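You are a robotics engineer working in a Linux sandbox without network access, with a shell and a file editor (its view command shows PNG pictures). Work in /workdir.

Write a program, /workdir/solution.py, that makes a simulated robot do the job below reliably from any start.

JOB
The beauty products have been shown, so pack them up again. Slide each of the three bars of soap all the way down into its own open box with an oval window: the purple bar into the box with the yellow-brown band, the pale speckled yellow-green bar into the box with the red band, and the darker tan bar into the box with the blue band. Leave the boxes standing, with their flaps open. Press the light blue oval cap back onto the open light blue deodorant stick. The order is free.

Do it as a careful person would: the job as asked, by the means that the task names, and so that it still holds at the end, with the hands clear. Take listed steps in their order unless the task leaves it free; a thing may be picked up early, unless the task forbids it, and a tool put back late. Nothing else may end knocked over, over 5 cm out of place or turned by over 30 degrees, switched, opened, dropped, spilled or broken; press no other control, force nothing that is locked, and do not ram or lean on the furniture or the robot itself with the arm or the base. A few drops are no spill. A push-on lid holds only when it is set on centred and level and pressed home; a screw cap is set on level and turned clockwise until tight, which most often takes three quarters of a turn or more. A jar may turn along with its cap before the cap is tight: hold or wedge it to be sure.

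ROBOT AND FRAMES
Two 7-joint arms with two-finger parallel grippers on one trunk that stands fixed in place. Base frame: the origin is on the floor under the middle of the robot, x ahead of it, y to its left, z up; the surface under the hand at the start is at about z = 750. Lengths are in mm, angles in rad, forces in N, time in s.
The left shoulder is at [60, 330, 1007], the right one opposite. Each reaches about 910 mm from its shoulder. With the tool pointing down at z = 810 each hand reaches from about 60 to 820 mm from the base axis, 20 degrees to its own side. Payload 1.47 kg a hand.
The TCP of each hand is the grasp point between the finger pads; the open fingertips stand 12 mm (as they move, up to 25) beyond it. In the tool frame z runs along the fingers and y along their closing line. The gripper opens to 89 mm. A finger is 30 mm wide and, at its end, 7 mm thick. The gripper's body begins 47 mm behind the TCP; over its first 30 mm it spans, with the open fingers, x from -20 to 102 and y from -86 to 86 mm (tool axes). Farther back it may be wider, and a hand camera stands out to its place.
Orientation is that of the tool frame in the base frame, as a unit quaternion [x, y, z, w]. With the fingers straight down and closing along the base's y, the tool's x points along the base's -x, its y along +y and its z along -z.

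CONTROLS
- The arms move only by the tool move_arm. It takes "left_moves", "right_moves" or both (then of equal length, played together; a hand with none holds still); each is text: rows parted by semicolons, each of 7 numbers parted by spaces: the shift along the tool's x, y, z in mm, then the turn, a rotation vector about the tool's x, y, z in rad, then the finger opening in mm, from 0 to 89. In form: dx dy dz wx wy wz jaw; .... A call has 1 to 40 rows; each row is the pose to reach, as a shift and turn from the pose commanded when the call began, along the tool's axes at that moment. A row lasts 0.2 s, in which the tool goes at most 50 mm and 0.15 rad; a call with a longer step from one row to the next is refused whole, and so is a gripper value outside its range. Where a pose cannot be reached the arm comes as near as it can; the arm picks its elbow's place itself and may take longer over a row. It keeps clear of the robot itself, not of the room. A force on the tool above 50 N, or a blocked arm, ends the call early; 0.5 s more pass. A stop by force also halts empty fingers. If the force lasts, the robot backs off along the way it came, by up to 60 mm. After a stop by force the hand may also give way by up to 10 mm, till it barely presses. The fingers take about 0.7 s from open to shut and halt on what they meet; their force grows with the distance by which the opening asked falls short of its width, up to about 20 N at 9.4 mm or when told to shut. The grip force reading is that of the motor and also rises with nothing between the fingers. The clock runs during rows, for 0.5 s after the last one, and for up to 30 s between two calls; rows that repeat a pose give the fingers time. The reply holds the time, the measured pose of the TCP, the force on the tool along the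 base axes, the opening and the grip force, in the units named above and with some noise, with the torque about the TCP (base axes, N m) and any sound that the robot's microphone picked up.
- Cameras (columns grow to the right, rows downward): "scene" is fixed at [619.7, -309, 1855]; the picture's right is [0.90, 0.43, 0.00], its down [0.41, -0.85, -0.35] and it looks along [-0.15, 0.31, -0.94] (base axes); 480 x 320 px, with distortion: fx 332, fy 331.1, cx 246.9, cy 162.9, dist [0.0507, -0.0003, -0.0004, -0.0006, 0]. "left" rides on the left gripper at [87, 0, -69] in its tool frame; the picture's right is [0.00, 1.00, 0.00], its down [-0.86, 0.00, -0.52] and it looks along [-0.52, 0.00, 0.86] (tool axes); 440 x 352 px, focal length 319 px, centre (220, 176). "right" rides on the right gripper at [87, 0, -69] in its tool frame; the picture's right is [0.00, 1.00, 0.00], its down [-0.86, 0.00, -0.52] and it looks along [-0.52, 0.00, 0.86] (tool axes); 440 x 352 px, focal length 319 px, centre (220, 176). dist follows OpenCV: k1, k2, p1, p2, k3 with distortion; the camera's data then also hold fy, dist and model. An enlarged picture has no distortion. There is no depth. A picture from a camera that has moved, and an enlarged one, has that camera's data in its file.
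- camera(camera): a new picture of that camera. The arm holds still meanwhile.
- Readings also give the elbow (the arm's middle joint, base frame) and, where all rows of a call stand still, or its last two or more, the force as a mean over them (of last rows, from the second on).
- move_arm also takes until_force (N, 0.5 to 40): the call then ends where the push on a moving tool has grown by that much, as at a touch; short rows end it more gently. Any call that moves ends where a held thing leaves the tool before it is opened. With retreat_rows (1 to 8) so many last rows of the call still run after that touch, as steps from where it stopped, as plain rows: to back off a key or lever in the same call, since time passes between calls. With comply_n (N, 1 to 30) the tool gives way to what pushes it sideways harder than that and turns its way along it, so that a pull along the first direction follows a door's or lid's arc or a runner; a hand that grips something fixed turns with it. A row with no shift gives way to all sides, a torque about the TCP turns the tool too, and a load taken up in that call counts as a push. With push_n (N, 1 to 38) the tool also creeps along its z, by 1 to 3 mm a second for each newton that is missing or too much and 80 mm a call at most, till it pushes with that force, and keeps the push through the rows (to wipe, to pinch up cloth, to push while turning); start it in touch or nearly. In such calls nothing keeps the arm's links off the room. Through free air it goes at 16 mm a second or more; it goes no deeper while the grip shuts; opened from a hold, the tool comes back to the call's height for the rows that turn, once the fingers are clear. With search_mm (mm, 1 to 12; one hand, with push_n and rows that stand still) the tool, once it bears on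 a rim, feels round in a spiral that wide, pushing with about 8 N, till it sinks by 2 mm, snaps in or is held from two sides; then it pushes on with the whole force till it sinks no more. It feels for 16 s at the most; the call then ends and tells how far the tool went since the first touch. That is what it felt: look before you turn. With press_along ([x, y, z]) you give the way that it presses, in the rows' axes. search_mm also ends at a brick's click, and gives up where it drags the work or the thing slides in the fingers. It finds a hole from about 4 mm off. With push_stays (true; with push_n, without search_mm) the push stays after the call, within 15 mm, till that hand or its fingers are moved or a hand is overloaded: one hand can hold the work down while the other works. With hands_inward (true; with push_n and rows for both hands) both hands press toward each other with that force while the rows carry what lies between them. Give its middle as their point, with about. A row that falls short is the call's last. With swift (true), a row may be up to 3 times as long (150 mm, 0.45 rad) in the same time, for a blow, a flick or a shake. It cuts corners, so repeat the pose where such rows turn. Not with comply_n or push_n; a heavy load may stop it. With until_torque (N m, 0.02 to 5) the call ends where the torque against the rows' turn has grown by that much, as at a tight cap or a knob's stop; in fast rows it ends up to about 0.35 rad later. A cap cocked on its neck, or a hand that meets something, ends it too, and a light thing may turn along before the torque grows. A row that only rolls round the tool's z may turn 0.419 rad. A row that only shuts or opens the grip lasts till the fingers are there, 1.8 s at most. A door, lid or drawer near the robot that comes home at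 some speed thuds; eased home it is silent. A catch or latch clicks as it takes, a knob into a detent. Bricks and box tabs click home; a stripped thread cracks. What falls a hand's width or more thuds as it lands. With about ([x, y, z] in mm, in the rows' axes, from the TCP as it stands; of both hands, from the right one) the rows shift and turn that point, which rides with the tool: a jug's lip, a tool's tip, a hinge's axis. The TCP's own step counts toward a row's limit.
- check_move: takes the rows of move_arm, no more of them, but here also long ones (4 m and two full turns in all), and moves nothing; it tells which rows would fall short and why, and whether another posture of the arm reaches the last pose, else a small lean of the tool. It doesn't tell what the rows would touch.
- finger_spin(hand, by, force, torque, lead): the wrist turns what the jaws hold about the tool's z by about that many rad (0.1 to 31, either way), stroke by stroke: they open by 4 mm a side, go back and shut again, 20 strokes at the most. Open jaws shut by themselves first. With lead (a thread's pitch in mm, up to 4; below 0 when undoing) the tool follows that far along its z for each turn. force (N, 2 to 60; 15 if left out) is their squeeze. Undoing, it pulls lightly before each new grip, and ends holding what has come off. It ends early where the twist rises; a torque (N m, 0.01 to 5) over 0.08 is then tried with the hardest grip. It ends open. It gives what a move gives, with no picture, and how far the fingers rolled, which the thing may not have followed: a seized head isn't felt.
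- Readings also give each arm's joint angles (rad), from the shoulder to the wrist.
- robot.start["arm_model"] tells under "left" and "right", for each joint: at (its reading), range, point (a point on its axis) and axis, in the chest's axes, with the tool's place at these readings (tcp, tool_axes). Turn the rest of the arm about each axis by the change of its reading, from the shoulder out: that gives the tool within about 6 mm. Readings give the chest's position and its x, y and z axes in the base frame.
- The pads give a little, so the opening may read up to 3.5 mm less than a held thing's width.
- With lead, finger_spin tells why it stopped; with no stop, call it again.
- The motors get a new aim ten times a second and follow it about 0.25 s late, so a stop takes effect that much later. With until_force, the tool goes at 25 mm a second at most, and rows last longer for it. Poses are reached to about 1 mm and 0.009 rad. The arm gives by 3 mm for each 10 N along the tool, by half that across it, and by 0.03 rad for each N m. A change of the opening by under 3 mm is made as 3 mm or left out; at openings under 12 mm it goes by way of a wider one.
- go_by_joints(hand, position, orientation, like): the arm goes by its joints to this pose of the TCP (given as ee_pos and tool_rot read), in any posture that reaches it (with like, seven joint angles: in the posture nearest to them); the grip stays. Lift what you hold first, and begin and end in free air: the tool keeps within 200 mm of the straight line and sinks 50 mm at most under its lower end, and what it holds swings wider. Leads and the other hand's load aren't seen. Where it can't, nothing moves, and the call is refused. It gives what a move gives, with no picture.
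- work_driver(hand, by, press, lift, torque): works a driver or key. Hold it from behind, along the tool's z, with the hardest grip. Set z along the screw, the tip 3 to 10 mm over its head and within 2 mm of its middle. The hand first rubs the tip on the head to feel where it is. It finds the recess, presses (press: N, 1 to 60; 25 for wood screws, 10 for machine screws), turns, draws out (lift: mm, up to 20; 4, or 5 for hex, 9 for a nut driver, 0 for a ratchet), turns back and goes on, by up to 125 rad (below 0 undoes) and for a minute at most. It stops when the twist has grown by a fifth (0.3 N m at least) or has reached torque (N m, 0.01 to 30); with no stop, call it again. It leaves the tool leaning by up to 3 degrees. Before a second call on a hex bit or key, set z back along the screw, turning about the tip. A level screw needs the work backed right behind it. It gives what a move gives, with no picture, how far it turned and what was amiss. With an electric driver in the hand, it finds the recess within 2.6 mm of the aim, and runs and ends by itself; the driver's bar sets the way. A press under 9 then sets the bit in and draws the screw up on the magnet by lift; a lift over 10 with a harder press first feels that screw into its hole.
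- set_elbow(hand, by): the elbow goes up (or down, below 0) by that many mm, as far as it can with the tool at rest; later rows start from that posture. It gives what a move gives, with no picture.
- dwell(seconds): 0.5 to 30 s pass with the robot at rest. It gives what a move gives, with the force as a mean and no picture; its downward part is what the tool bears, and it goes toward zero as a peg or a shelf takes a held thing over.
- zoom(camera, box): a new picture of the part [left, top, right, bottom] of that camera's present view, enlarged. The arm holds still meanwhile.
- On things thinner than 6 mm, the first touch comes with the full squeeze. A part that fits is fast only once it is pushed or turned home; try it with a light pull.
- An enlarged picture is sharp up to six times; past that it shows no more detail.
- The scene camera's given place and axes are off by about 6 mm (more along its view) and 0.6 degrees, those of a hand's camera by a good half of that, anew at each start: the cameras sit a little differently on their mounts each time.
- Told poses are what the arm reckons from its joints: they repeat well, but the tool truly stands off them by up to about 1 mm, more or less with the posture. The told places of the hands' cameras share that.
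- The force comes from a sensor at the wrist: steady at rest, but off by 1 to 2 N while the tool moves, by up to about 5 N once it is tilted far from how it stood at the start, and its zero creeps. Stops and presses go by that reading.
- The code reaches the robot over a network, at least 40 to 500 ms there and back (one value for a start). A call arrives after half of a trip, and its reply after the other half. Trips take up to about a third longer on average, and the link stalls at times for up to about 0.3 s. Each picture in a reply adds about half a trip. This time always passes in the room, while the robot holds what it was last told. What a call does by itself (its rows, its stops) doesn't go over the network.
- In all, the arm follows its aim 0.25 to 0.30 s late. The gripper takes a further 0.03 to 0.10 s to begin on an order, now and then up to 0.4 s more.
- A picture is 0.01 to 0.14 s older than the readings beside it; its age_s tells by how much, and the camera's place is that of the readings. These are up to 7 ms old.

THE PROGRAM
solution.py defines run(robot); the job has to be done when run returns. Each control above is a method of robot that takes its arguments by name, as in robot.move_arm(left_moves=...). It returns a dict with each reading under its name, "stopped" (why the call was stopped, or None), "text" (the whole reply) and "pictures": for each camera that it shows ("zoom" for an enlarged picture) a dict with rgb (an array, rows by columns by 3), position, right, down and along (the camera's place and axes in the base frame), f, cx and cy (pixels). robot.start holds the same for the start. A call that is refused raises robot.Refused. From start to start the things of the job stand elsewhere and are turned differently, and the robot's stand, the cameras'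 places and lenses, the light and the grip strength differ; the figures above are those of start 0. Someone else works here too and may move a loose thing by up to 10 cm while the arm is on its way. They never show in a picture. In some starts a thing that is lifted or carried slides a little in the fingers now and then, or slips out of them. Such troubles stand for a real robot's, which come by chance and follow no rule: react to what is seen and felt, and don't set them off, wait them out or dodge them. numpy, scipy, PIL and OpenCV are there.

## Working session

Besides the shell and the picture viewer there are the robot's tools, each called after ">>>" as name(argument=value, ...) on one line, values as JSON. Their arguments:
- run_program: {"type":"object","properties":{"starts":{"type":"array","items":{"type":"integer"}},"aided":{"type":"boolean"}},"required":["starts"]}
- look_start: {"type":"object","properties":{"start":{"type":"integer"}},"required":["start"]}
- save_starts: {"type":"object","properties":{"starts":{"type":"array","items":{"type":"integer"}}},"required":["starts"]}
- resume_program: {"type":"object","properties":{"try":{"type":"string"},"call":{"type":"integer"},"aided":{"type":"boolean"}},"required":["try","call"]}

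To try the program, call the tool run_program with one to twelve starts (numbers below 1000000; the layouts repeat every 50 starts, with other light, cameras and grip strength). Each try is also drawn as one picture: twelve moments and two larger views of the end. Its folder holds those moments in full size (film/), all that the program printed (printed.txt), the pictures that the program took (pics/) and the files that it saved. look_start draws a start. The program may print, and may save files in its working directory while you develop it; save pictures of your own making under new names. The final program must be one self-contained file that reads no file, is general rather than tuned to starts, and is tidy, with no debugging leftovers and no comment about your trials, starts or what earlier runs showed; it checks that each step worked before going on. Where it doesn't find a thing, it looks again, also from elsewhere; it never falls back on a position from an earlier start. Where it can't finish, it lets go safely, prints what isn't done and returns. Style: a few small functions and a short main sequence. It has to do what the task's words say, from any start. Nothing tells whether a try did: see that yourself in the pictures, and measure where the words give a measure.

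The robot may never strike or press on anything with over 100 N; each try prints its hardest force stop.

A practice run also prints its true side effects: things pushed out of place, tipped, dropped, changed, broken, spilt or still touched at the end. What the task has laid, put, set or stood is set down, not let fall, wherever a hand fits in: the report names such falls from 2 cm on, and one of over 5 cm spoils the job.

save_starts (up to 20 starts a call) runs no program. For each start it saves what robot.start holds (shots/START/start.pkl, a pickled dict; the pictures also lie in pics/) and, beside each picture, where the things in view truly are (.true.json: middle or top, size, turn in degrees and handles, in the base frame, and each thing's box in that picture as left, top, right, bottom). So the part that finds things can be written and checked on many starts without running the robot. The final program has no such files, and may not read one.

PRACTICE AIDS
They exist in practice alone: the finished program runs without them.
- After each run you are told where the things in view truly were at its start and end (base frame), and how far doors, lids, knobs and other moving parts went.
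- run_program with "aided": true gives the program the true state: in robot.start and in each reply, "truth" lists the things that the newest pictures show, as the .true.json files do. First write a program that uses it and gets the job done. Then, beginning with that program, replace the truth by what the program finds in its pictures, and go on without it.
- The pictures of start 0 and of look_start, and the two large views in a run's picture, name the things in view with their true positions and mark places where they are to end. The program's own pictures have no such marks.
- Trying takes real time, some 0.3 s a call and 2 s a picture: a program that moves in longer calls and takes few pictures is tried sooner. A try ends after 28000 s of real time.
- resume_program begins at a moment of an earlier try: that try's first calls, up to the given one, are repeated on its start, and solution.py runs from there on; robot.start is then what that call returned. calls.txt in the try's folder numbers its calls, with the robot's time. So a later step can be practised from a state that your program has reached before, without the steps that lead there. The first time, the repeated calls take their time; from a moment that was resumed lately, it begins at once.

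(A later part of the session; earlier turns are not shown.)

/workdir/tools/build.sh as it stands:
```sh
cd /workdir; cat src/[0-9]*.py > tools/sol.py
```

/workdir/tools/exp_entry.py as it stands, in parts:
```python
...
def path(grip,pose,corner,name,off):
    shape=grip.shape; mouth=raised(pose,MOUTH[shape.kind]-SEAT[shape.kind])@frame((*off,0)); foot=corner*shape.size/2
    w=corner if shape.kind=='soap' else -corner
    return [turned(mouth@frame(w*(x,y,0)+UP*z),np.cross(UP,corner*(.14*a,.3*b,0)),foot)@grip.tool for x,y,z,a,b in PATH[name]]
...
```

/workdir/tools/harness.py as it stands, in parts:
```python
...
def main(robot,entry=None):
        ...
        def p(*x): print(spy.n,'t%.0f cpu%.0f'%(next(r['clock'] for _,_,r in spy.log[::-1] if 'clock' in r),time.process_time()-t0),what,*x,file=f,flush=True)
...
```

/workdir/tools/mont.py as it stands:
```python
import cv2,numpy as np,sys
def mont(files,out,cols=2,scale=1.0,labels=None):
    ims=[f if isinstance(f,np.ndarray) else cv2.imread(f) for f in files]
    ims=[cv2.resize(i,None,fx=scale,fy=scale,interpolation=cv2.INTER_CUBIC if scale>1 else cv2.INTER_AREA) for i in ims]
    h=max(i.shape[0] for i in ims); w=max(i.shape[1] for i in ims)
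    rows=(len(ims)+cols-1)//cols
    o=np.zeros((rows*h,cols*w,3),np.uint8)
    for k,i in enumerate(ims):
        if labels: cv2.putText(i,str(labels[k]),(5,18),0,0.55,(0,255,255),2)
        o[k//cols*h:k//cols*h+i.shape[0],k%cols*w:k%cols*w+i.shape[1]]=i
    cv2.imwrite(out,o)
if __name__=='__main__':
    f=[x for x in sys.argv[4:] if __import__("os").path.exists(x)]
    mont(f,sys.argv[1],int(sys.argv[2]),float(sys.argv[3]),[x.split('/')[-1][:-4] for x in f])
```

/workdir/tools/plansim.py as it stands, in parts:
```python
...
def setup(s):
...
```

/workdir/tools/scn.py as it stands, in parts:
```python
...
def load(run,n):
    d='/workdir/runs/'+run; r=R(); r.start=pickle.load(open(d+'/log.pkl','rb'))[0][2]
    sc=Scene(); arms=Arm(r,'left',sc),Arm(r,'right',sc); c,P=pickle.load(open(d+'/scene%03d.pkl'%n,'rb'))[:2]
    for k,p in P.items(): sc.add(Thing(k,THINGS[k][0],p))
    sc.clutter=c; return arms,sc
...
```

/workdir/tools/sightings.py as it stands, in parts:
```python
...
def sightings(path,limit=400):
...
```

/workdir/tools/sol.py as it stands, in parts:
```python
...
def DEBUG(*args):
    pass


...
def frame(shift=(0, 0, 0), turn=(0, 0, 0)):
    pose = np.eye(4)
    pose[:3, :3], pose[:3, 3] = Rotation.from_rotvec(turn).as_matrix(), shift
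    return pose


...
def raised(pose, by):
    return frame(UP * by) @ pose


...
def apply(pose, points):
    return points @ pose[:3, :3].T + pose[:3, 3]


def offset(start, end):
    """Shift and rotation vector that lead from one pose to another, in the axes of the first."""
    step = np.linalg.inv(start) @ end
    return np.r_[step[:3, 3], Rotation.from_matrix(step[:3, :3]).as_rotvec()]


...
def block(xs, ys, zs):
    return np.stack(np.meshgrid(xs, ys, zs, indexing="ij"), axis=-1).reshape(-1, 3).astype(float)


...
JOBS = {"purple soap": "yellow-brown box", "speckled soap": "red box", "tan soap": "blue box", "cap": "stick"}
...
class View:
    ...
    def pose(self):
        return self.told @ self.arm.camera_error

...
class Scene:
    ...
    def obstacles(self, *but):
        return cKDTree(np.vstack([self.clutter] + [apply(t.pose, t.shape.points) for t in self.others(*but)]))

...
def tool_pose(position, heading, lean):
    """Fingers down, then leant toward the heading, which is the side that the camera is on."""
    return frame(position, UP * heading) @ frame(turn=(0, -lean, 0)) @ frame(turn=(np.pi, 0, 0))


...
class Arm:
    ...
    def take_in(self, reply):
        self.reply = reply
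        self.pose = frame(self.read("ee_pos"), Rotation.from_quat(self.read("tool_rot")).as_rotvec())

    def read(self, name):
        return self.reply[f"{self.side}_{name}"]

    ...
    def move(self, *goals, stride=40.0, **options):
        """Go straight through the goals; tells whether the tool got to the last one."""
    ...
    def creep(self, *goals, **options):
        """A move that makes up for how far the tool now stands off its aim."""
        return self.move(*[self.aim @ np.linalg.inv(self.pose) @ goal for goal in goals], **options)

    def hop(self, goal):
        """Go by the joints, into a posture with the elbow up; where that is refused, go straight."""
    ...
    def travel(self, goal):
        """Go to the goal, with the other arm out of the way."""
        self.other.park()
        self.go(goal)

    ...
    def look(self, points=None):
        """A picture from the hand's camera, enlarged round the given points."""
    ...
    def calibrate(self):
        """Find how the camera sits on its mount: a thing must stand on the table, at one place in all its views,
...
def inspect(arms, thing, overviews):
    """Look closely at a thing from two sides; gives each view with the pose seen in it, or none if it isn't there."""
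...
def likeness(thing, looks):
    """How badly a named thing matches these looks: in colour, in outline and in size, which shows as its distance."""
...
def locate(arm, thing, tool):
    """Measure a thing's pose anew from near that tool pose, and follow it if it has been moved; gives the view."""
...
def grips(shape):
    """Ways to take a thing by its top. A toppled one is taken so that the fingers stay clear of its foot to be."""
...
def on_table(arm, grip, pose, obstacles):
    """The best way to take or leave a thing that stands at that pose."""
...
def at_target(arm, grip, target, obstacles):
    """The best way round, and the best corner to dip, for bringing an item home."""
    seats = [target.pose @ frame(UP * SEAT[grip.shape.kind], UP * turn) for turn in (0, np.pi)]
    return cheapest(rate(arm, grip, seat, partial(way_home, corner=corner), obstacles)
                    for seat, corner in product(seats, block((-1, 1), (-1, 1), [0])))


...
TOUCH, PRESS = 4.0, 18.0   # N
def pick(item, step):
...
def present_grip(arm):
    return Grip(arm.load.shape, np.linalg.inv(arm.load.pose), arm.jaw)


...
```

```bash
cd /workdir && head -30 runs/022_start76/dbg.txt | cut -c1-220; ls runs/022_start76 | head -30; ls runs/022_start76/film
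```

```text
0 t0 cpu0 opt 0.39985038633662884 0.40272010693304816
5 t11 cpu0 inspect l stick 1.00 seen 1.00 [ 0.21 -5.43  1.99 -0.5  -0.26  0.06]  vs deodorant stick [5.  0.1 2.5] dyaw 0.1 tilt 0
9 t16 cpu1 inspect l stick 0.98 seen 1.00 [-4.14 10.28  0.44 -0.49 -0.36  0.23]  vs deodorant stick [-5.1 -4.5  0.9] dyaw 0.3 tilt 0
10 t16 cpu1 tint stick -0.07 1.3 0.99
10 t16 cpu1 calibrate left [-1.16  5.26  2.55 -0.03  0.01  0.02]
14 t22 cpu1 locate l cap 0.98 seen 1.00 [ 1.22 -0.72 -2.87 -0.1  -0.    0.14]  vs deodorant cap [-0.7 -1.2 -3.1] dyaw 0.1 tilt 0
14 t22 cpu1 located  vs deodorant cap [-0.2 -1.1 -0.2] dyaw 0.1 tilt 0
16 t23 cpu1 check l cap 0.64 seen 1.00 [-0.49 -0.13 -0.02 -0.01  0.   -0.13]  vs deodorant cap [-0.3 -0.6 -0.2] dyaw -0.0 tilt 0
19 t28 cpu1 held 0.90 [ 1.62 -0.85 -3.02  0.4   0.02 -0.03] belief  vs deodorant cap [-0.7  0.6 -0.6] dyaw 0.3 tilt 1
19 t28 cpu1 calibrate left [-3.18  5.21  2.55 -0.02  0.24  0.14]
22 t31 cpu1 held 0.90 [ 0.05  0.03 -0.1   0.1   0.02  0.07] belief  vs deodorant cap [-0.4 -0.3 -1. ] dyaw -0.1 tilt 1
23 t31 cpu1 locate l stick 1.00 seen 1.00 [ 3.81 -4.04 -2.77 -0.04  0.   -0.31]  vs deodorant stick [-0.9 -0.1 -2.3] dyaw -0.0 tilt 0
23 t31 cpu1 located  vs deodorant stick [-1.1 -0.1  0.5] dyaw 0.2 tilt 0
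25 t35 cpu1 trial S (0, 0) False 12.5 row 10
28 t38 cpu1 held 0.90 [ 0.05  0.03 -0.1   0.08  0.02  0.06] belief  vs deodorant cap [-1.2  0.  -0.9] dyaw 0.9 tilt 1
29 t38 cpu1 locate l stick 1.00 seen 1.00 [-0.09 -0.33 -2.45 -0.04  0.02 -0.14]  vs deodorant stick [-0.8 -0.1 -1.9] dyaw 0.0 tilt 0
29 t38 cpu1 located  vs deodorant stick [-1.   0.1  0.5] dyaw 0.2 tilt 0
31 t44 cpu1 trial A (0, 0) False 13.2 row 21
34 t47 cpu1 held 0.91 [ 0.04  0.14 -0.12  0.13  0.02  0.08] belief  vs deodorant cap [-0.7 -0.  -1.2] dyaw -0.0 tilt 1
35 t47 cpu1 locate l stick 1.00 seen 1.00 [-0.17  0.17 -2.84 -0.05  0.03 -0.49]  vs deodorant stick [-1.2 -0.1 -2.3] dyaw -0.3 tilt 0
35 t47 cpu1 located  vs deodorant stick [-1.4  0.1  0.5] dyaw 0.2 tilt 0
37 t56 cpu1 trial C (0, 0) False 11.0 row 31
40 t58 cpu1 held 0.91 [ 0.05  0.22 -0.1   0.05  0.02  0.08] belief  vs deodorant cap [-1.5  0.3 -1.3] dyaw 0.6 tilt 2
41 t58 cpu1 locate l stick 1.00 seen 1.00 [ 1.94  0.16 -2.9  -0.04  0.02 -0.94]  vs deodorant stick [-0.7  0.1 -2.4] dyaw 0.3 tilt 0
41 t58 cpu1 located  vs deodorant stick [-0.9  0.4  0.5] dyaw 0.6 tilt 0
43 t62 cpu1 trial S (1.3, 0) False 12.9 row 10
46 t65 cpu1 held 0.92 [ 0.06  0.22 -0.13  0.08  0.02  0.08] belief  vs deodorant cap [-1.3 -0.1 -1. ] dyaw 0.2 tilt 1
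47 t65 cpu1 locate l stick 1.00 seen 1.00 [-0.42 -0.25 -2.77 -0.05  0.02 -0.22]  vs deodorant stick [-0.7 -0.  -2.3] dyaw 0.3 tilt 0
47 t65 cpu1 located  vs deodorant stick [-0.9  0.2  0.5] dyaw 0.9 tilt 0
49 t71 cpu1 trial A (1.3, 0) False 13.0 row 20
calls.txt
d005_inspect.jpg
d009_inspect.jpg
d014_locate.jpg
d016_check.jpg
d019_held.jpg
d022_held.jpg
d023_locate.jpg
d028_held.jpg
d029_locate.jpg
d034_held.jpg
d035_locate.jpg
d040_held.jpg
d041_locate.jpg
d046_held.jpg
d047_locate.jpg
d052_held.jpg
d053_locate.jpg
d058_held.jpg
d059_locate.jpg
d064_held.jpg
d065_locate.jpg
d070_held.jpg
d071_locate.jpg
d076_held.jpg
d077_locate.jpg
d082_held.jpg
d083_locate.jpg
d088_held.jpg
d089_locate.jpg
00_0s.png
01_19s.png
02_37s.png
03_62s.png
04_90s.png
05_118s.png
06_153s.png
07_184s.png
08_218s.png
09_257s.png
10_310s.png
11_341s.png
```

```bash
cd /workdir && cat tools/spy.py; python - <<'E'
import pickle,numpy as np
np.set_printoptions(precision=2,suppress=True,linewidth=160)
L=pickle.load(open('runs/022_start76/log.pkl','rb'))
for i in (24,25,26,30,31,32,36,37,38,42,43):
    n,a,r=L[i-1] if False else L[i]
    print(i,n,r.get('stopped'),r.get('left_ee_pos'),r.get('left_contact_force'),r.get('left_moment'),r.get('left_gripper_width'))
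E
python tools/mont.py view/m.png 3 1 runs/022_start76/d022_held.jpg runs/022_start76/d023_locate.jpg runs/022_start76/d019_held.jpg runs/022_start76/film/02_37s.png runs/022_start76/film/03_62s.png
```

```text
"""Dev wrapper: logs every call into log.txt / log.pkl."""
import pickle,numpy as np
class Spy:
    def __init__(s,robot):
        s.robot=robot; s.start=robot.start; s.Refused=robot.Refused; s.f=open('log.txt','w'); s.n=0; s.log=[('start',{},robot.start)]; s.truth={}
        s.note(robot.start)
    def note(s,r):
        for t in r.get('truth',[]):
            if 'centre' in t: s.truth[t['name']]=t
    def __getattr__(s,name):
        def call(**kw):
            r=getattr(s.robot,name)(**kw); s.n+=1; s.log.append((name,kw,r)); s.note(r)
            side='left' if 'left_moves' in kw else kw.get('hand','right')
            a={k:(v if 'moves' not in k else '%d rows'%(v.count(';')+1)) for k,v in kw.items() if k not in('like','position','orientation')}
            x={k:v for k,v in r.items() if k not in s.start and 'joints allow' not in k}
            b=[r.get(side+k) for k in ('_ee_pos','_contact_force','_gripper_width','_joint angles')] if name in('move_arm','go_by_joints') else ''
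            print(s.n,r.get('clock'),name,a,b,r.get('stopped') or '',x or '',file=s.f,flush=True)
            return r
        return call
    def save(s): pickle.dump(s.log,open('log.pkl','wb'))
24 move_arm None [678.2, 213.0, 900.4] [0.1, -0.1, 0.0] [0.04, 0.02, 0.0] 56.8
25 move_arm stopped in row 10 (left hand): the force on the tool changed by as much as was asked; the commanded pose now lies on the row's line, as far along as the tool got [678.4, 213.2, 893.1] [0.1, -0.3, 0.3] [0.03, 0.02, 0.01] 56.8
26 move_arm None [677.7, 213.0, 914.6] [0.2, -0.3, -0.1] [0.05, 0.03, 0.0] 56.8
30 move_arm None [694.5, 204.0, 905.0] [0.1, -0.1, -0.2] [0.02, 0.02, 0.0] 56.8
31 move_arm stopped in row 21 (left hand): the force on the tool changed by as much as was asked; the commanded pose now lies on the row's line, as far along as the tool got [686.7, 209.4, 893.8] [0.1, -1.0, 1.4] [-0.01, 0.03, 0.03] 56.8
32 move_arm None [686.9, 209.8, 915.9] [-0.2, 0.1, -0.2] [0.0, -0.02, -0.01] 56.8
36 move_arm None [694.7, 203.9, 905.1] [-0.1, 0.0, 0.3] [-0.01, 0.0, -0.01] 56.8
37 move_arm stopped in row 31 (left hand): the force on the tool changed by as much as was asked; the commanded pose now lies on the row's line, as far along as the tool got [684.1, 213.5, 891.6] [0.6, -1.5, 2.7] [-0.06, 0.08, 0.04] 56.8
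38 move_arm None [684.0, 215.0, 911.2] [-0.1, -0.1, -0.5] [0.03, -0.02, -0.02] 56.8
42 move_arm None [677.5, 216.3, 898.0] [0.1, 0.0, -0.3] [0.02, 0.0, -0.01] 56.8
43 move_arm stopped in row 10 (left hand): the force on the tool changed by as much as was asked; the commanded pose now lies on the row's line, as far along as the tool got [677.4, 213.2, 893.5] [-0.2, 0.1, 1.0] [0.01, 0.03, -0.01] 56.8
```

View /workdir/view/m.png

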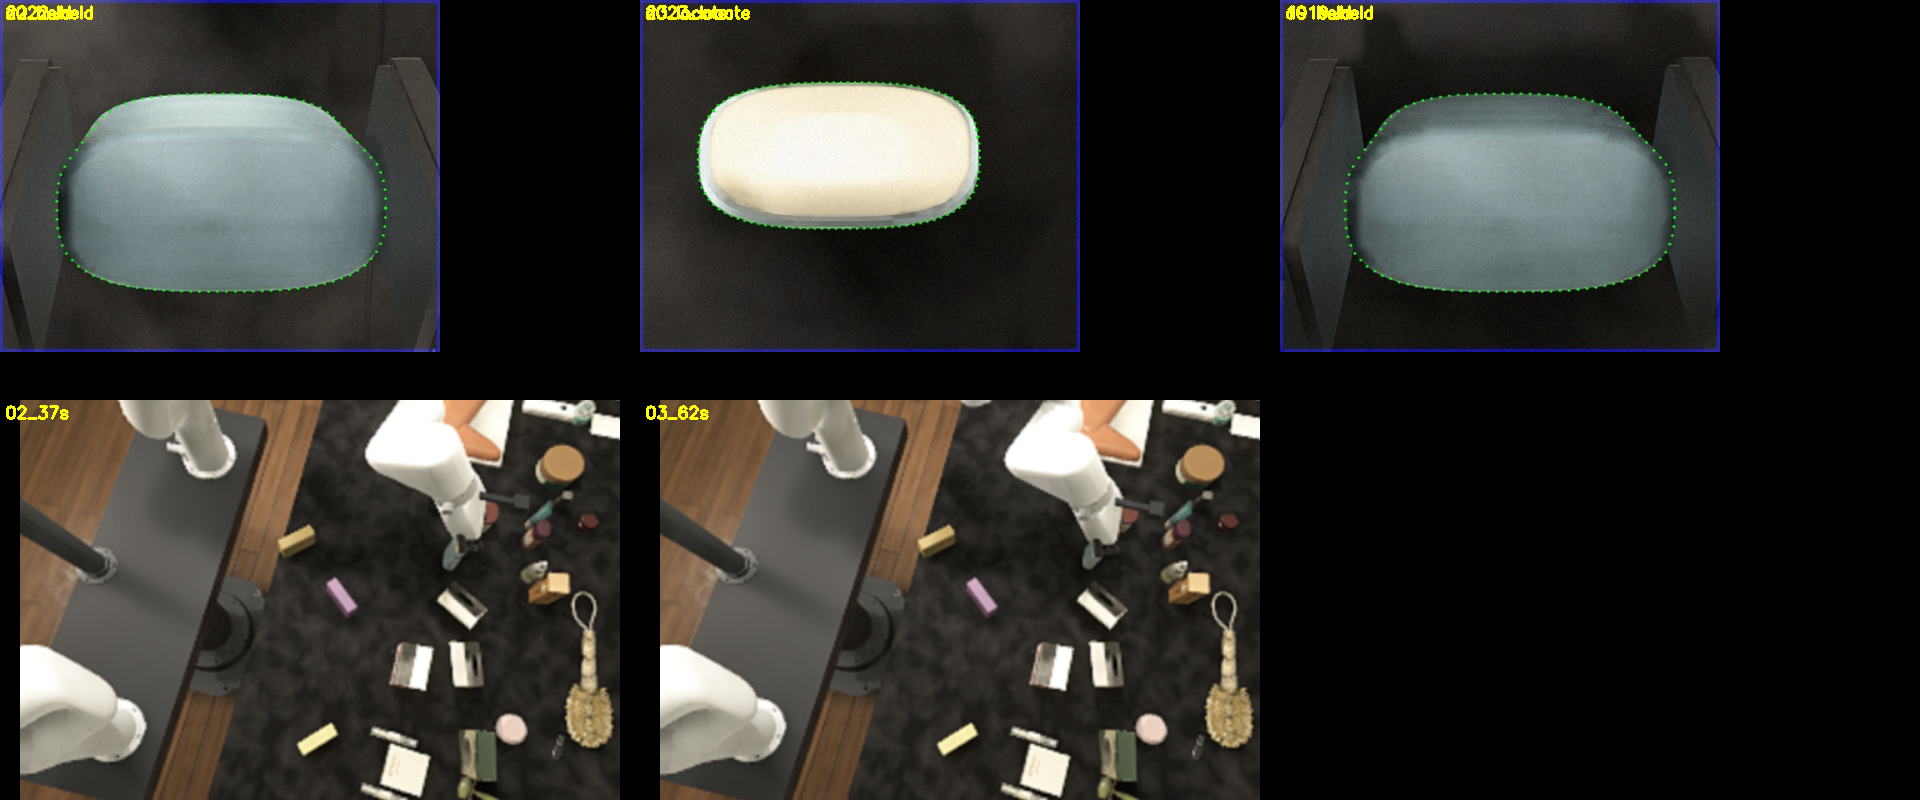

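```bash
cd /workdir && for r in 017 018 021; do python tools/summ.py $r | grep -E "^0|cap:" | cut -c1-170; done; grep trial runs/022_start76/dbg.txt | cut -d' ' -f5- | tr '\n' ';' | cut -c1-1500
```

```text
017_start150 t989 ferr 7.5  low 0.79@39 0.75@361 WRONG(red box 0.14 vs lavender soap box [0.6 -0.6 0.4] dyaw 0.1 tilt 0) WRONG(yellow-brown box 0.05 vs mint soap box [-4.
 571 cap:lT45(1.1+8.5)
018_start250 t426 ferr 3.8 .55/.76 -.18/.98 .16/.99 .02/1.0 .26/1.0 -.05/1.0  low 0.75@46 0.72@53 0.47@57 0.71@62 0.60@66 
 222 cap:lE45(0.5+4.2) ref@233 ref@233 !233 
 241 cap:lE45(0.9+3.8) e[0.6 0. 0.3] in0 psnap p[0.9]
018_start52 t639 ferr 395.6 -.14/.9 .13/.84 .56/.92 -.01/1.0 .25/.98 -.03/.76 .28/.99  low 0.81@33 0.80@40 0.68@82 0.76@84 0.76@88 0.52@172 0.41@180 0.70@185 WRONG(speckl
 214 cap:rT15(0.8+5.4) !230 
 239 cap:rT30(0.1+4.0) held0.79@253 held0.76@256 e[-0.2 0. -0.5] in-1 psnap p[-0.] 
018_start68 t416 ferr 2.7 -.18/.95 .57/.91 -.05/1.0 .25/1.0 -.0/1.0 .48/.78 .15/.92 -.18/.94  low 0.55@54 0.76@231 0.80@235 
 127 cap:lT30(0.5+0.4) e[0.2 0. -0.6] in1 psnap p[0.1] 
018_start84 t494 ferr 149.3 -.2/.97 .16/.99 .43/.84 .04/1.0 .28/1.0 -.03/1.0  low 0.74@47 WRONG(red box vs mint soap [-149.3 109.4 5.6] dyaw 39.0 tilt 0) 
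 153 cap:lE15>456,372(0.3+0.4) !166 
 199 cap:lE-45b>792,84(7.5+0.0) held0.78@208 held0.42@215 
 219 cap:lE30(0.5+1.1) !222 
 222 cap:lE45(0.6+1.1) held0.46@237 held0.53@240 e[-0.7 -0.7 -0.5] in21 !242 held0.49@245 held0.49@248 e[-1.2 -1.3 -0.3] in20 !250 held0.50@253 held0.56@256 e[-0.6 -0.5 -
 270 cap:lE45(1.0+1.5) !273 
 273 cap:lE30(0.9+1.6) e[-1. -1. 0.4] in-0 psnap 
021_start1003 t1424 ferr 2.3 .17/.96 -.17/.97 .0/.71 .49/.86 .01/1.0 .25/1.01 -.05/1.0 .24/1.01 -.0/1.01 -.05/1.0 .24/1.01 -.01/1.01 -.04/1.0 .17/.98 -.11/.96 .58/.87  lo
 177 cap:rT15(0.1+0.1) DROP !191 
 293 cap:rT30(0.1+0.1) !297 
 511 cap:l_T0>408,-12(0.3+0.3) 
 533 cap:l_E-32>456,-156(0.5+0.0) DROP !549 
 581 cap:rT15(0.5+0.6) !584 
 584 cap:r_E-32>408,-12(0.7+0.1) 
 604 cap:r_E-32>408,-12(0.5+0.1) held0.74@615 
 626 cap:rT15(0.1+0.1) e[-0.2 -0.1 0.6] in19 !647 e[0.7 0.3 0. ] in-1 psnap !663
021_start1005 t1748 ferr 12.5 .16/.98 .53/.87 -.14/.93 .28/1.0 .03/1.01 -.06/1.0 .01/1.01 -.06/1.0 .22/.99 .02/1.01 -.05/.99 .22/1.0 .02/1.0 -.06/1.0 .22/.99 .22/.99 -.03
 431 cap:rT15>600,-12(0.1+0.0) DROP !448 
 799 cap:lT0>600,-12(1.0+0.5) 
 816 cap:lT45(0.2+0.5) DROP !831 
 884 cap:r_T45>360,-252(0.2+0.5) held0.78@900 
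 904 cap:r_E-45b>600,-12(0.9+0.1) held0.70@914 slid@921 
 925 cap:lT45(0.8+0.9) e[1.6 0.8 -1.1] in0 psnap p[-0.8] !1069 !1069
021_start1011 t1369 ferr 1.7 .16/.95 -.18/.95 .54/.9 .28/1.0 .02/1.01 -.05/.99 -.05/1.01 .22/1.0 -.06/.99 .27/1.0 -.05/1.01 -.06/.99 .26/1.01 -.06/.99 .3/1.0 -.05/.99  lo
 294 cap:rT30(0.2+0.1) DROP !309 
 345 cap:rT45(0.2+0.2) !348 
 348 cap:r_T0>456,-156(0.1+0.1) DROP !362 
 398 cap:rT30(0.6+0.6) !401 
 401 cap:r_E-32>408,-60(0.9+0.2) ref@412 !413 
 449 cap:r_T0>408,-60(0.0+0.0) 
 471 cap:l_E-32>504,-156(0.5+0.0) held0.68@485 !490 
 521 cap:r_E-32>408,-60(1.1+0.2) held0.75@530 slid@536 
021_start1019 t1858 ferr 399.9 -.17/.9 .16/.95 .53/.76 .01/1.0 -.03/1.01 -.02/.71 -.03/.76 -.03/.8 .01/1.01 -.03/1.0 .24/1.0 .28/1.01 -.04/1.0 -.03/.8 -.1/.57 -.02/1.0 .2
 461 cap:lT0b(8.7+0.5) locate0.65@468 !469 WRONG(tan soap vs deodorant cap [224.6 396.4 11.1] dyaw 89.9 tilt 0) 
 698 cap:lT30b(8.7+0.6) locate0.79@704 held0.71@709 DROP !715 
 808 cap:l_E-32>408,132(4.0+0.6) check0.56@817 DROP !826 
 859 cap:lT0(0.0+0.0) !862 
 862 cap:r_E-32>408,132(0.7+0.0) 
 885 cap:l_E-32>312,-12(0.6+0.1) check0.51@895 held0.69@898 held0.78@904 slid@904 
 908 cap:lT0(0.0+0.0) e[0.5 1.9 -0.4] in21 !928 e[0. 2.2 -0.6] in21 !936 e[0.1 2.2 -0.5] in21 !944 !945 
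 954 cap:lT15(0.0+0.0) e[-0.2 1.1 -0.6] in22 !972 held0.78@978 e[0.1 1. -0.5] in21 !980 held0.79@986 e[1.4 0.3 -0.6] in0 psnap !996
021_start1026 t817 ferr 8.7 .15/.99 .58/.94 -.21/.98 .3/1.01 .03/1.0 -.05/1.0 .28/1.01 -.04/.99 .02/1.0 .27/1.01 .03/1.0  low WRONG(red box vs mint soap box [-2.8 8.7 0.6
 191 cap:lT0(0.1+0.2) held0.77@206 slid@209 e[0.1 1.7 -1.4] in21 !211 e[0.4 1.9 -1.4] in21 !219 e[0.6 2.8 -1.4] in21 !227 !228 DROP !233 
 444 cap:lT0(2.1+0.7) DROP !457 
 492 cap:lT15(0.1+0.2) e[0.3 0.5 -0.7] in0 psnap p[0.2]
021_start1047 t636 ferr 1.6 .16/.99 -.2/.95 .52/.94 .23/1.01 -.05/1.01 -.05/1.0 .25/1.01 .02/1.01 -.05/1.0  low 
 247 cap:lE30(0.4+0.7) held0.76@266 slid@266 e[-0.8 0.4 -0.5] in22 !268 slid@274 e[-0.5 -0.2 -0.5] in1 psnap p[-0.1] 
S (0, 0) False 12.5 row 10;A (0, 0) False 13.2 row 21;C (0, 0) False 11.0 row 31;S (1.3, 0) False 12.9 row 10;A (1.3, 0) False 13.0 row 20;C (1.3, 0) False 10.8 row 35;S (-1.3, 0) False 13.1 row 9 ;A (-1.3, 0) False 12.1 row 20;C (-1.3, 0) False 11.3 row 35;S (0, 1.3) False 12.8 row 9 ;A (0, 1.3) False 12.1 row 21;C (0, 1.3) False 11.6 row 17;S (0, -1.3) False 12.8 row 8 ;A (0, -1.3) False 13.2 row 19;C (0, -1.3) False 10.8 row 34;S (2.7, 0) False 12.8 row 10;A (2.7, 0) False 12.6 row 24;C (2.7, 0) False 10.5 row 19;S (-2.7, 0) False 13.0 row 9 ;A (-2.7, 0) False 14.0 row 18;C (-2.7, 0) False 12.8 row 17;S (0, 2.7) False 12.9 row 9 ;A (0, 2.7) False 13.5 row 20;C (0, 2.7) False 11.7 row 17;S (0, -2.7) False 13.1 row 9 ;A (0, -2.7) False 13.3 row 20;C (0, -2.7) False 11.4 row 15;A (2, 2) False 13.3 row 21;C (2, 2) False 11.5 row 19;A (-2, -2) False 13.5 row 19;C (-2, -2) False 11.4 row 16;A (2, -2) False 12.0 row 24;C (2, -2) False 10.9 row 34;A (-2, 2) False 13.9 row 18;C (-2, 2) False 12.2 row 17;
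```

```bash
cd /workdir && python - <<'E'
import pickle,numpy as np
for s in (76,69):
    L=pickle.load(open('runs/022_start%d/log.pkl'%s,'rb'))
    print(s,[(i,r.get('left_gripper_width'),r.get('left_grasp_force'),r.get('right_gripper_width'),r.get('right_grasp_force')) for i,(n,a,r) in enumerate(L) if 'clock' in r and 16<i<28])
    for i,(n,a,r) in enumerate(L[:32]):
        for t in r.get('truth',[]):
            if 'deodorant' in t['name'] and i in (19,22,23,28,29): print(i,t)
E
```

```text
76 [(17, 78.8, 0.1, 88.8, 0.1), (18, 56.8, 27.9, 88.8, 0.0), (20, 56.8, 27.9, 88.8, 0.1), (21, 56.8, 27.6, 88.8, 0.0), (24, 56.8, 27.8, 88.8, 0.1), (25, 56.8, 27.4, 88.8, 0.0), (26, 56.8, 28.2, 88.8, 0.1), (27, 56.8, 27.7, 88.8, 0.2)]
19 {'name': 'deodorant stick', 'centre': [672.0, 209.0, 802.0], 'size': [56.0, 28.0, 105.0], 'yaw': 92.0, 'tilt': 0, 'foot_top_z': [750.0, 855.0]}
19 {'name': 'deodorant cap', 'centre': [570.0, 238.0, 767.0], 'size': [57.0, 28.0, 34.0], 'yaw': -90.0, 'tilt': 1, 'foot_top_z': [750.0, 784.0]}
22 {'name': 'deodorant stick', 'centre': [672.0, 209.0, 802.0], 'size': [56.0, 28.0, 105.0], 'yaw': 92.0, 'tilt': 0, 'foot_top_z': [750.0, 855.0]}
22 {'name': 'deodorant cap', 'centre': [622.0, 208.0, 902.0], 'size': [57.0, 28.0, 34.0], 'yaw': -88.0, 'tilt': 1, 'foot_top_z': [884.0, 919.0]}
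23 {'name': 'deodorant stick', 'centre': [672.0, 209.0, 802.0], 'size': [56.0, 28.0, 105.0], 'yaw': 92.0, 'tilt': 0, 'foot_top_z': [750.0, 855.0]}
23 {'name': 'deodorant cap', 'centre': [622.0, 207.0, 902.0], 'size': [57.0, 28.0, 34.0], 'yaw': -89.0, 'tilt': 1, 'foot_top_z': [884.0, 919.0]}
28 {'name': 'deodorant stick', 'centre': [672.0, 209.0, 802.0], 'size': [56.0, 28.0, 105.0], 'yaw': 92.0, 'tilt': 0, 'foot_top_z': [750.0, 855.0]}
28 {'name': 'deodorant cap', 'centre': [626.0, 212.0, 902.0], 'size': [57.0, 28.0, 34.0], 'yaw': -89.0, 'tilt': 1, 'foot_top_z': [884.0, 919.0]}
29 {'name': 'deodorant stick', 'centre': [672.0, 209.0, 802.0], 'size': [56.0, 28.0, 105.0], 'yaw': 92.0, 'tilt': 0, 'foot_top_z': [750.0, 855.0]}
29 {'name': 'deodorant cap', 'centre': [626.0, 212.0, 902.0], 'size': [57.0, 28.0, 34.0], 'yaw': -89.0, 'tilt': 1, 'foot_top_z': [884.0, 919.0]}
69 [(17, 28.5, 25.2, 88.9, 0.1), (19, 28.5, 24.5, 88.9, 0.1), (20, 28.5, 25.2, 88.9, 0.0), (21, 28.5, 25.7, 88.9, 0.0), (22, 28.5, 25.0, 88.9, 0.0), (25, 28.5, 25.1, 88.9, 0.1), (26, 28.5, 25.0, 88.9, 0.2), (27, 28.5, 25.2, 88.9, 0.1)]
19 {'name': 'deodorant stick', 'centre': [647.0, 97.0, 802.0], 'size': [56.0, 28.0, 105.0], 'yaw': 139.0, 'tilt': 0, 'foot_top_z': [750.0, 855.0]}
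19 {'name': 'deodorant cap', 'centre': [471.0, 189.0, 809.0], 'size': [57.0, 28.0, 34.0], 'yaw': -90.0, 'tilt': 0, 'foot_top_z': [792.0, 826.0]}
22 {'name': 'deodorant stick', 'centre': [647.0, 97.0, 802.0], 'size': [56.0, 28.0, 105.0], 'yaw': 139.0, 'tilt': 0, 'foot_top_z': [750.0, 855.0]}
22 {'name': 'deodorant cap', 'centre': [608.0, 129.0, 902.0], 'size': [57.0, 28.0, 34.0], 'yaw': 139.0, 'tilt': 0, 'foot_top_z': [885.0, 918.0]}
23 {'name': 'deodorant stick', 'centre': [647.0, 97.0, 802.0], 'size': [56.0, 28.0, 105.0], 'yaw': 139.0, 'tilt': 0, 'foot_top_z': [750.0, 855.0]}
23 {'name': 'deodorant cap', 'centre': [607.0, 129.0, 902.0], 'size': [57.0, 28.0, 34.0], 'yaw': 139.0, 'tilt': 0, 'foot_top_z': [885.0, 918.0]}
28 {'name': 'deodorant stick', 'centre': [647.0, 97.0, 802.0], 'size': [56.0, 28.0, 105.0], 'yaw': 139.0, 'tilt': 0, 'foot_top_z': [750.0, 855.0]}
28 {'name': 'deodorant cap', 'centre': [609.0, 131.0, 902.0], 'size': [57.0, 28.0, 34.0], 'yaw': 139.0, 'tilt': 0, 'foot_top_z': [885.0, 919.0]}
29 {'name': 'deodorant stick', 'centre': [647.0, 97.0, 802.0], 'size': [56.0, 28.0, 105.0], 'yaw': 139.0, 'tilt': 0, 'foot_top_z': [750.0, 855.0]}
29 {'name': 'deodorant cap', 'centre': [609.0, 131.0, 902.0], 'size': [57.0, 28.0, 34.0], 'yaw': 139.0, 'tilt': 0, 'foot_top_z': [885.0, 919.0]}
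```

```bash
cd /workdir
cat > tools/exp_search.py <<'E'
import sys; sys.path.insert(0,'/workdir/tools')
from sol import *
import sol,plansim,pickle,os
from exp_entry import path
CASES={69:('cap',0,15),76:('cap',1,30)}
def prepare(robot):
    S=int(os.getcwd().split('start')[-1]); name,ends,lean=CASES[S]
    _,sc=plansim.setup(S%50); arms=l,r=Arm(robot,'left',sc),Arm(robot,'right',sc); l.other,r.other=r,l
    it,tg=sc.things[name],sc.things[JOBS[name]]; ob=sc.obstacles(it); be=sc.obstacles(it,tg)
    G=[g for g in grips(it.shape) if (g.width>40)==ends and g.cost<.61*ends+.71*np.radians(lean)**2+.01 and abs(np.degrees(np.arcsin(g.tool[2,0]))-lean)<1]
    t,lv=min(((on_table(a,g,it.pose,ob),at_target(a,g,tg,be)) for a in arms for g in G),key=lambda p:p[0].cost+p[1].cost); arm=t.arm
    looks=inspect([arm],tg,[]); arm.sightings.append(likeness(tg,looks).sightings); arm.calibrate()
    pick(it,t); return arm,tg,np.linalg.inv(tg.pose)@lv.pose,lv.way.keywords['corner']
def entry(robot):
    arm,tg,rel,corner=prepare(robot); res=''
    for off in [(0,0),(1.5,0),(-1.5,0),(0,1.5),(0,-1.5),(2,2),(-2,-2)]:
        locate(arm,tg,path(present_grip(arm),tg.pose@rel,corner,'S',(0,0))[-1])
        way=path(present_grip(arm),tg.pose@rel,corner,'S',off)
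        arm.travel(way[0]); arm.creep(raised(way[0],-5),stride=2); t0=arm.reply['clock']; p0=arm.pose
        r=robot.move_arm(**{arm.side+'_moves':'0 0 0 0 0 0 0;0 0 0 0 0 0 0'},push_n=4,search_mm=4,press_along=[float(v) for v in -arm.pose[2,:3]])
        arm.take_in(r); arm.aim=arm.pose
        sol.DEBUG('trial',off,round(r['clock']-t0),(arm.pose-p0)[:3,3]@(tg.pose@rel)[:3,:3],r['stopped'],{k:v for k,v in r.items() if k not in robot.start})
        arm.look(np.vstack(tg.parts)); arm.move(raised(arm.aim,way[0][2,3]+8-arm.pose[2,3]),stride=3)
E
sh tools/build.sh; cat > solution.py <<'E'
import sys; sys.path.insert(0,'/workdir/tools')
import harness,exp_search
def run(robot): harness.main(robot,exp_search.entry)
E
```

```text
(no output)
```

>>> run_program(starts=[76,69], aided=true)

```text
start 76: the program ran to its end; ended at 192 s after 77 calls; force stops 0; side effects: deodorant/cap is still touched; picture: runs/023_start76/film.png
truly, at the start (base frame, mm): lavender soap middle [455.0, 51.0, 778.0], turned -41.0 degrees; mint soap middle [477.0, -247.0, 778.0], turned 44.0 degrees; mint soap box top [615.0, -62.0, 752.0], turned -90.0 degrees; oatmeal soap middle [327.0, 155.0, 778.0], turned -138.0 degrees; oatmeal soap box top [710.0, 99.0, 752.0], turned 150.0 degrees; deodorant stick middle [672.0, 209.0, 802.0], turned 92.0 degrees; deodorant cap middle [570.0, 240.0, 767.0], turned -90.0 degrees; mint soap box flap middle [646.0, -62.0, 823.0], turned to 160.0 degrees (shut 0.0, open 160.0); mint soap box middle [615.0, -62.0, 783.0], turned -90.0 degrees; oatmeal soap box flap middle [694.0, 72.0, 823.0], turned to 160.0 degrees (shut 0.0, open 160.0); body butter jar lid middle [717.0, 310.0, 808.0], turned -76.0 degrees; oatmeal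 soap box middle [710.0, 99.0, 783.0], turned 150.0 degrees; perfume vial middle [621.0, -207.0, 758.0], turned -93.0 degrees; body butter jar middle [717.0, 310.0, 780.0], turned -76.0 degrees; lavender soap box flap middle [716.0, -37.0, 823.0], turned to 160.0 degrees (shut 0.0, open 160.0); perfume sample box flap middle [623.0, -261.0, 759.0], turned to 0.0 degrees (shut 0.0, open 160.0)
truly, at the end (base frame, mm): lavender soap middle [455.0, 51.0, 778.0], turned -41.0 degrees; mint soap middle [477.0, -247.0, 778.0], turned 44.0 degrees; mint soap box top [615.0, -62.0, 752.0], turned -90.0 degrees; oatmeal soap middle [327.0, 155.0, 778.0], turned -138.0 degrees; deodorant stick middle [663.0, 224.0, 802.0], turned 90.0 degrees; deodorant cap middle [669.0, 230.0, 887.0], turned -90.0 degrees; body butter jar lid middle [717.0, 310.0, 808.0], turned -76.0 degrees; body butter jar middle [717.0, 310.0, 780.0], turned -76.0 degrees; oatmeal soap box flap middle [694.0, 72.0, 823.0], turned to 160.0 degrees (shut 0.0, open 160.0); oatmeal soap box middle [710.0, 99.0, 783.0], turned 150.0 degrees; foundation cap middle [837.0, 289.0, 820.0], turned -82.0 degrees; oil dropper middle [850.0, 209.0, 802.0], turned -76.0 degrees; foundation bottle middle [837.0, 289.0, 788.0], turned -82.0 degrees; primer tube middle [838.0, 331.0, 804.0], turned 101.0 degrees; face oil box flap middle [878.0, 171.0, 844.0], turned to -0.0 degrees (shut 0.0, open 160.0); face oil bottle middle [850.0, 209.0, 780.0], turned -76.0 degrees
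truly, parts that move: mint soap box flap turns from 0 (shut) to 160 (open) degrees: 160 at the start, 160 to 160 on the way, 160 at the end; oatmeal soap box flap turns from 0 (shut) to 160 (open) degrees: 160 at the start, 160 to 160 on the way, 160 at the end; lavender soap box flap turns from 0 (shut) to 160 (open) degrees: 160 at the start, 160 to 160 on the way, 160 at the end; perfume sample box flap turns from 0 (shut) to 160 (open) degrees: 0 at the start, 0 to 0 on the way, 0 at the end; yellow cage lid turns from 0 (shut) to 105 (open) degrees: -0 at the start, -0 to -0 on the way, -0 at the end; face oil box flap turns from 0 (shut) to 160 (open) degrees: -0 at the start, -0 to -0 on the way, -0 at the end
BAD[455.0, 51.0, 778.0] BAD[477.0, -247.0, 778.0] BAD[327.0, 155.0, 778.0] BAD[669.0, 230.0, 887.0] cpu 3

start 69: the program ran to its end; ended at 199 s after 78 calls; force stops 0; side effects: deodorant/cap is still touched; picture: runs/023_start69/film.png
truly, at the start (base frame, mm): lavender soap middle [225.0, -42.0, 778.0], turned -5.0 degrees; lavender soap box top [438.0, -49.0, 752.0], turned -129.0 degrees; mint soap middle [248.0, -117.0, 778.0], turned -33.0 degrees; mint soap box top [670.0, -80.0, 752.0], turned -67.0 degrees; oatmeal soap middle [364.0, 221.0, 778.0], turned -82.0 degrees; oatmeal soap box top [514.0, 67.0, 752.0], turned -156.0 degrees; deodorant stick middle [647.0, 97.0, 802.0], turned 139.0 degrees; lavender soap box flap middle [462.0, -69.0, 823.0], turned to 160.0 degrees (shut 0.0, open 160.0); lavender soap box middle [438.0, -49.0, 783.0], turned -129.0 degrees; oatmeal soap box flap middle [527.0, 39.0, 823.0], turned to 160.0 degrees (shut 0.0, open 160.0); mint soap box flap middle [698.0,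 -68.0, 823.0], turned to 160.0 degrees (shut 0.0, open 160.0); face sponge box flap middle [685.0, -247.0, 854.0], turned to -0.0 degrees (shut 0.0, open 160.0); perfume vial middle [521.0, -257.0, 758.0], turned -93.0 degrees; mint soap box middle [670.0, -80.0, 783.0], turned -67.0 degrees; oatmeal soap box middle [514.0, 67.0, 783.0], turned -156.0 degrees; perfume cap middle [565.0, -259.0, 758.0], turned -93.0 degrees
truly, at the end (base frame, mm): lavender soap middle [225.0, -42.0, 778.0], turned -5.0 degrees; lavender soap box top [438.0, -49.0, 752.0], turned -129.0 degrees; mint soap middle [248.0, -117.0, 778.0], turned -33.0 degrees; mint soap box top [670.0, -80.0, 752.0], turned -67.0 degrees; oatmeal soap middle [364.0, 221.0, 778.0], turned -82.0 degrees; oatmeal soap box top [514.0, 67.0, 752.0], turned -156.0 degrees; deodorant stick middle [641.0, 95.0, 802.0], turned 140.0 degrees; deodorant cap middle [640.0, 100.0, 885.0], turned 141.0 degrees; face oil box flap middle [778.0, 121.0, 844.0], turned to -0.0 degrees (shut 0.0, open 160.0); oil dropper middle [750.0, 159.0, 802.0], turned -76.0 degrees; oatmeal soap box flap middle [527.0, 39.0, 823.0], turned to 160.0 degrees (shut 0.0, open 160.0); face oil box middle [778.0, 121.0, 796.0], turned -81.0 degrees; face oil bottle middle [750.0, 159.0, 780.0], turned -76.0 degrees; oatmeal soap box middle [514.0, 67.0, 783.0], turned -156.0 degrees; mint soap box flap middle [698.0, -68.0, 823.0], turned to 160.0 degrees (shut 0.0, open 160.0); foundation cap middle [737.0, 239.0, 820.0], turned -82.0 degrees
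truly, parts that move: lavender soap box flap turns from 0 (shut) to 160 (open) degrees: 160 at the start, 160 to 160 on the way, 160 at the end; oatmeal soap box flap turns from 0 (shut) to 160 (open) degrees: 160 at the start, 160 to 160 on the way, 160 at the end; mint soap box flap turns from 0 (shut) to 160 (open) degrees: 160 at the start, 160 to 160 on the way, 160 at the end; face sponge box flap turns from 0 (shut) to 160 (open) degrees: -0 at the start, -0 to -0 on the way, -0 at the end; yellow cage lid turns from 0 (shut) to 105 (open) degrees: -0 at the start, -0 to -0 on the way, -0 at the end; black cage lid turns from 0 (shut) to 105 (open) degrees: -0 at the start, -0 to -0 on the way, -0 at the end; perfume sample box flap turns from 0 (shut) to 160 (open) degrees: 0 at the start, 0 to 0 on the way, 0 at the end; face oil box flap turns from 0 (shut) to 160 (open) degrees: -0 at the start, -0 to -0 on the way, -0 at the end
BAD[225.0, -42.0, 778.0] BAD[248.0, -117.0, 778.0] BAD[364.0, 221.0, 778.0] BAD[640.0, 100.0, 885.0] cpu 3
```

```bash
cd /workdir && grep -h trial runs/023_*/dbg.txt | cut -d' ' -f5- | cut -c1-330
```

```text
(0, 0) 18 [-0.85  0.06 -2.2 ] None {'left_mean force': [-0.26, 0.06, 3.85], 'right_mean force': [0.19, -0.2, 0.74], "left joints allow a turn about the tool's z of": [3.142, -3.84], 'the left tool went since the first touch': [-0.1, 0.2, 0.2]}
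(1.5, 0) 17 [ 0.6  -0.67 -2.5 ] None {'left_mean force': [-0.27, 0.2, 3.9], 'right_mean force': [0.09, -0.35, 0.22], "left joints allow a turn about the tool's z of": [3.142, -4.014], 'the left tool went since the first touch': [-0.8, 1.3, 0.0]}
(-1.5, 0) 20 [ -1.89   2.99 -24.8 ] None {'left_mean force': [-0.34, 0.11, 3.43], 'right_mean force': [0.4, -0.5, 0.46], "left joints allow a turn about the tool's z of": [3.142, -3.84], 'the left tool went since the first touch': [-0.7, -3.3, 0.2]}
(0, 1.5) 17 [-0.47 -0.38 -2.4 ] None {'left_mean force': [0.18, 0.24, 3.89], 'right_mean force': [0.28, -0.21, 0.65], "left joints allow a turn about the tool's z of": [3.316, -3.84], 'the left tool went since the first touch': [-0.3, 0.0, 0.2]}
(0, -1.5) 17 [-2.73 -1.72 -1.1 ] None {'left_mean force': [-0.35, 0.18, 4.01], 'right_mean force': [0.46, -0.47, 0.25], "left joints allow a turn about the tool's z of": [3.142, -3.84], 'the left tool went since the first touch': [2.8, -0.6, 1.4]}
(2, 2) 17 [ 3.35  0.18 -1.9 ] None {'left_mean force': [0.02, 0.49, 3.95], 'right_mean force': [0.45, -0.41, 0.09], "left joints allow a turn about the tool's z of": [3.316, -3.84], 'the left tool went since the first touch': [-3.1, 1.9, 0.0]}
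(-2, -2) 17 [ 9.31  1.18 -1.4 ] None {'left_mean force': [-0.02, -0.13, 3.86], 'right_mean force': [0.26, -0.37, 0.53], "left joints allow a turn about the tool's z of": [3.316, -3.84], 'the left tool went since the first touch': [-9.1, 5.2, -0.3]}
(0, 0) 17 [-9.74  1.83 -2.4 ] None {'left_mean force': [-0.01, -0.3, 4.09], 'right_mean force': [0.42, -0.29, 0.34], "left joints allow a turn about the tool's z of": [4.014, -3.491], 'the left tool went since the first touch': [1.0, 9.9, -0.2]}
(1.5, 0) 17 [-4.44 -1.7  -2.  ] None {'left_mean force': [-0.16, -0.13, 4.09], 'right_mean force': [0.24, -0.27, 0.45], "left joints allow a turn about the tool's z of": [4.014, -3.491], 'the left tool went since the first touch': [-2.2, 4.5, 0.1]}
(-1.5, 0) 17 [-6.1   0.29 -1.7 ] None {'left_mean force': [-0.23, -0.31, 4.1], 'right_mean force': [0.18, -0.32, 0.38], "left joints allow a turn about the tool's z of": [4.014, -3.491], 'the left tool went since the first touch': [-0.3, 6.4, -0.1]}
(0, 1.5) 17 [-6.01 -0.65 -2.6 ] None {'left_mean force': [-0.15, -0.1, 4.2], 'right_mean force': [0.42, -0.16, 0.62], "left joints allow a turn about the tool's z of": [4.014, -3.491], 'the left tool went since the first touch': [-1.4, 5.9, -0.2]}
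(0, -1.5) 17 [ 3.09  1.42 -2.2 ] None {'left_mean force': [-0.19, 0.31, 4.12], 'right_mean force': [0.4, 0.09, 0.25], "left joints allow a turn about the tool's z of": [4.014, -3.665], 'the left tool went since the first touch': [1.2, -3.2, -0.2]}
(2, 2) 17 [-5.63 -1.37 -1.9 ] None {'left_mean force': [-0.22, -0.11, 4.16], 'right_mean force': [0.59, -0.47, 0.24], "left joints allow a turn about the tool's z of": [4.014, -3.491], 'the left tool went since the first touch': [-2.5, 5.0, 0.1]}
(-2, -2) 17 [-4.43 -2.14 -2.1 ] None {'left_mean force': [-0.13, -0.29, 4.26], 'right_mean force': [0.64, -0.5, 0.26], "left joints allow a turn about the tool's z of": [4.014, -3.665], 'the left tool went since the first touch': [-2.2, 4.6, -0.1]}
```

```bash
cd /workdir
cat > tools/exp_watch.py <<'E'
import sys; sys.path.insert(0,'/workdir/tools')
from sol import *
import sol,cv2
from exp_entry import path
from exp_search import prepare
def entry(robot):
    arm,tg,rel,corner=prepare(robot); o=arm.other; n=[0]
    locate(arm,tg,path(present_grip(arm),tg.pose@rel,corner,'S',(0,0))[-1])
    sol.DEBUG('corner',apply(tg.pose@rel,corner*(25,12,0))-tg.pose[:3,3])
    o.hop(tool_pose((600,-150,1100),-np.pi/2,-.3)); o.hop(tool_pose((672,0,1000),-np.pi/2,-.96)); o.move(tool_pose((672,20,900),-np.pi/2,-.96))
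    def shot(label):
        pts=apply(tg.pose,block((-20,20),(-17,17),(88,125)))
        for a in (o,arm):
            v=a.look(pts if a is o else apply(tg.pose,block((-30,30),(-17,17),(40,135)))); im=cv2.cvtColor(np.uint8(v.rgb),cv2.COLOR_RGB2BGR)
            cv2.imwrite('w%s%02d.jpg'%(a.side[0],n[0]),im)
        sol.DEBUG('shot',n[0],label,arm.read('contact_force'),arm.read('moment'),str(arm.reply['stopped'])[:20]); n[0]+=1
    for v in 'SA':
        way=path(present_grip(arm),tg.pose@rel,corner,v,(0,0))
        arm.travel(way[0]); shot(v+'0')
        for i,w in enumerate(way[1:]):
            st=offset(way[i],w)
            for t in ((.5,1) if v=='A' and i==2 else (1,)):
                ok=arm.creep(way[i]@frame(st[:3]*t,st[3:]*t),stride=1.4,until_force=TOUCH); shot(v+str(i+t))
                if not ok: break
            if not ok: break
        arm.move(raised(arm.aim,22),stride=5)
E
sed -i 's/exp_search/exp_watch/g' solution.py
```

```text
(no output)
```

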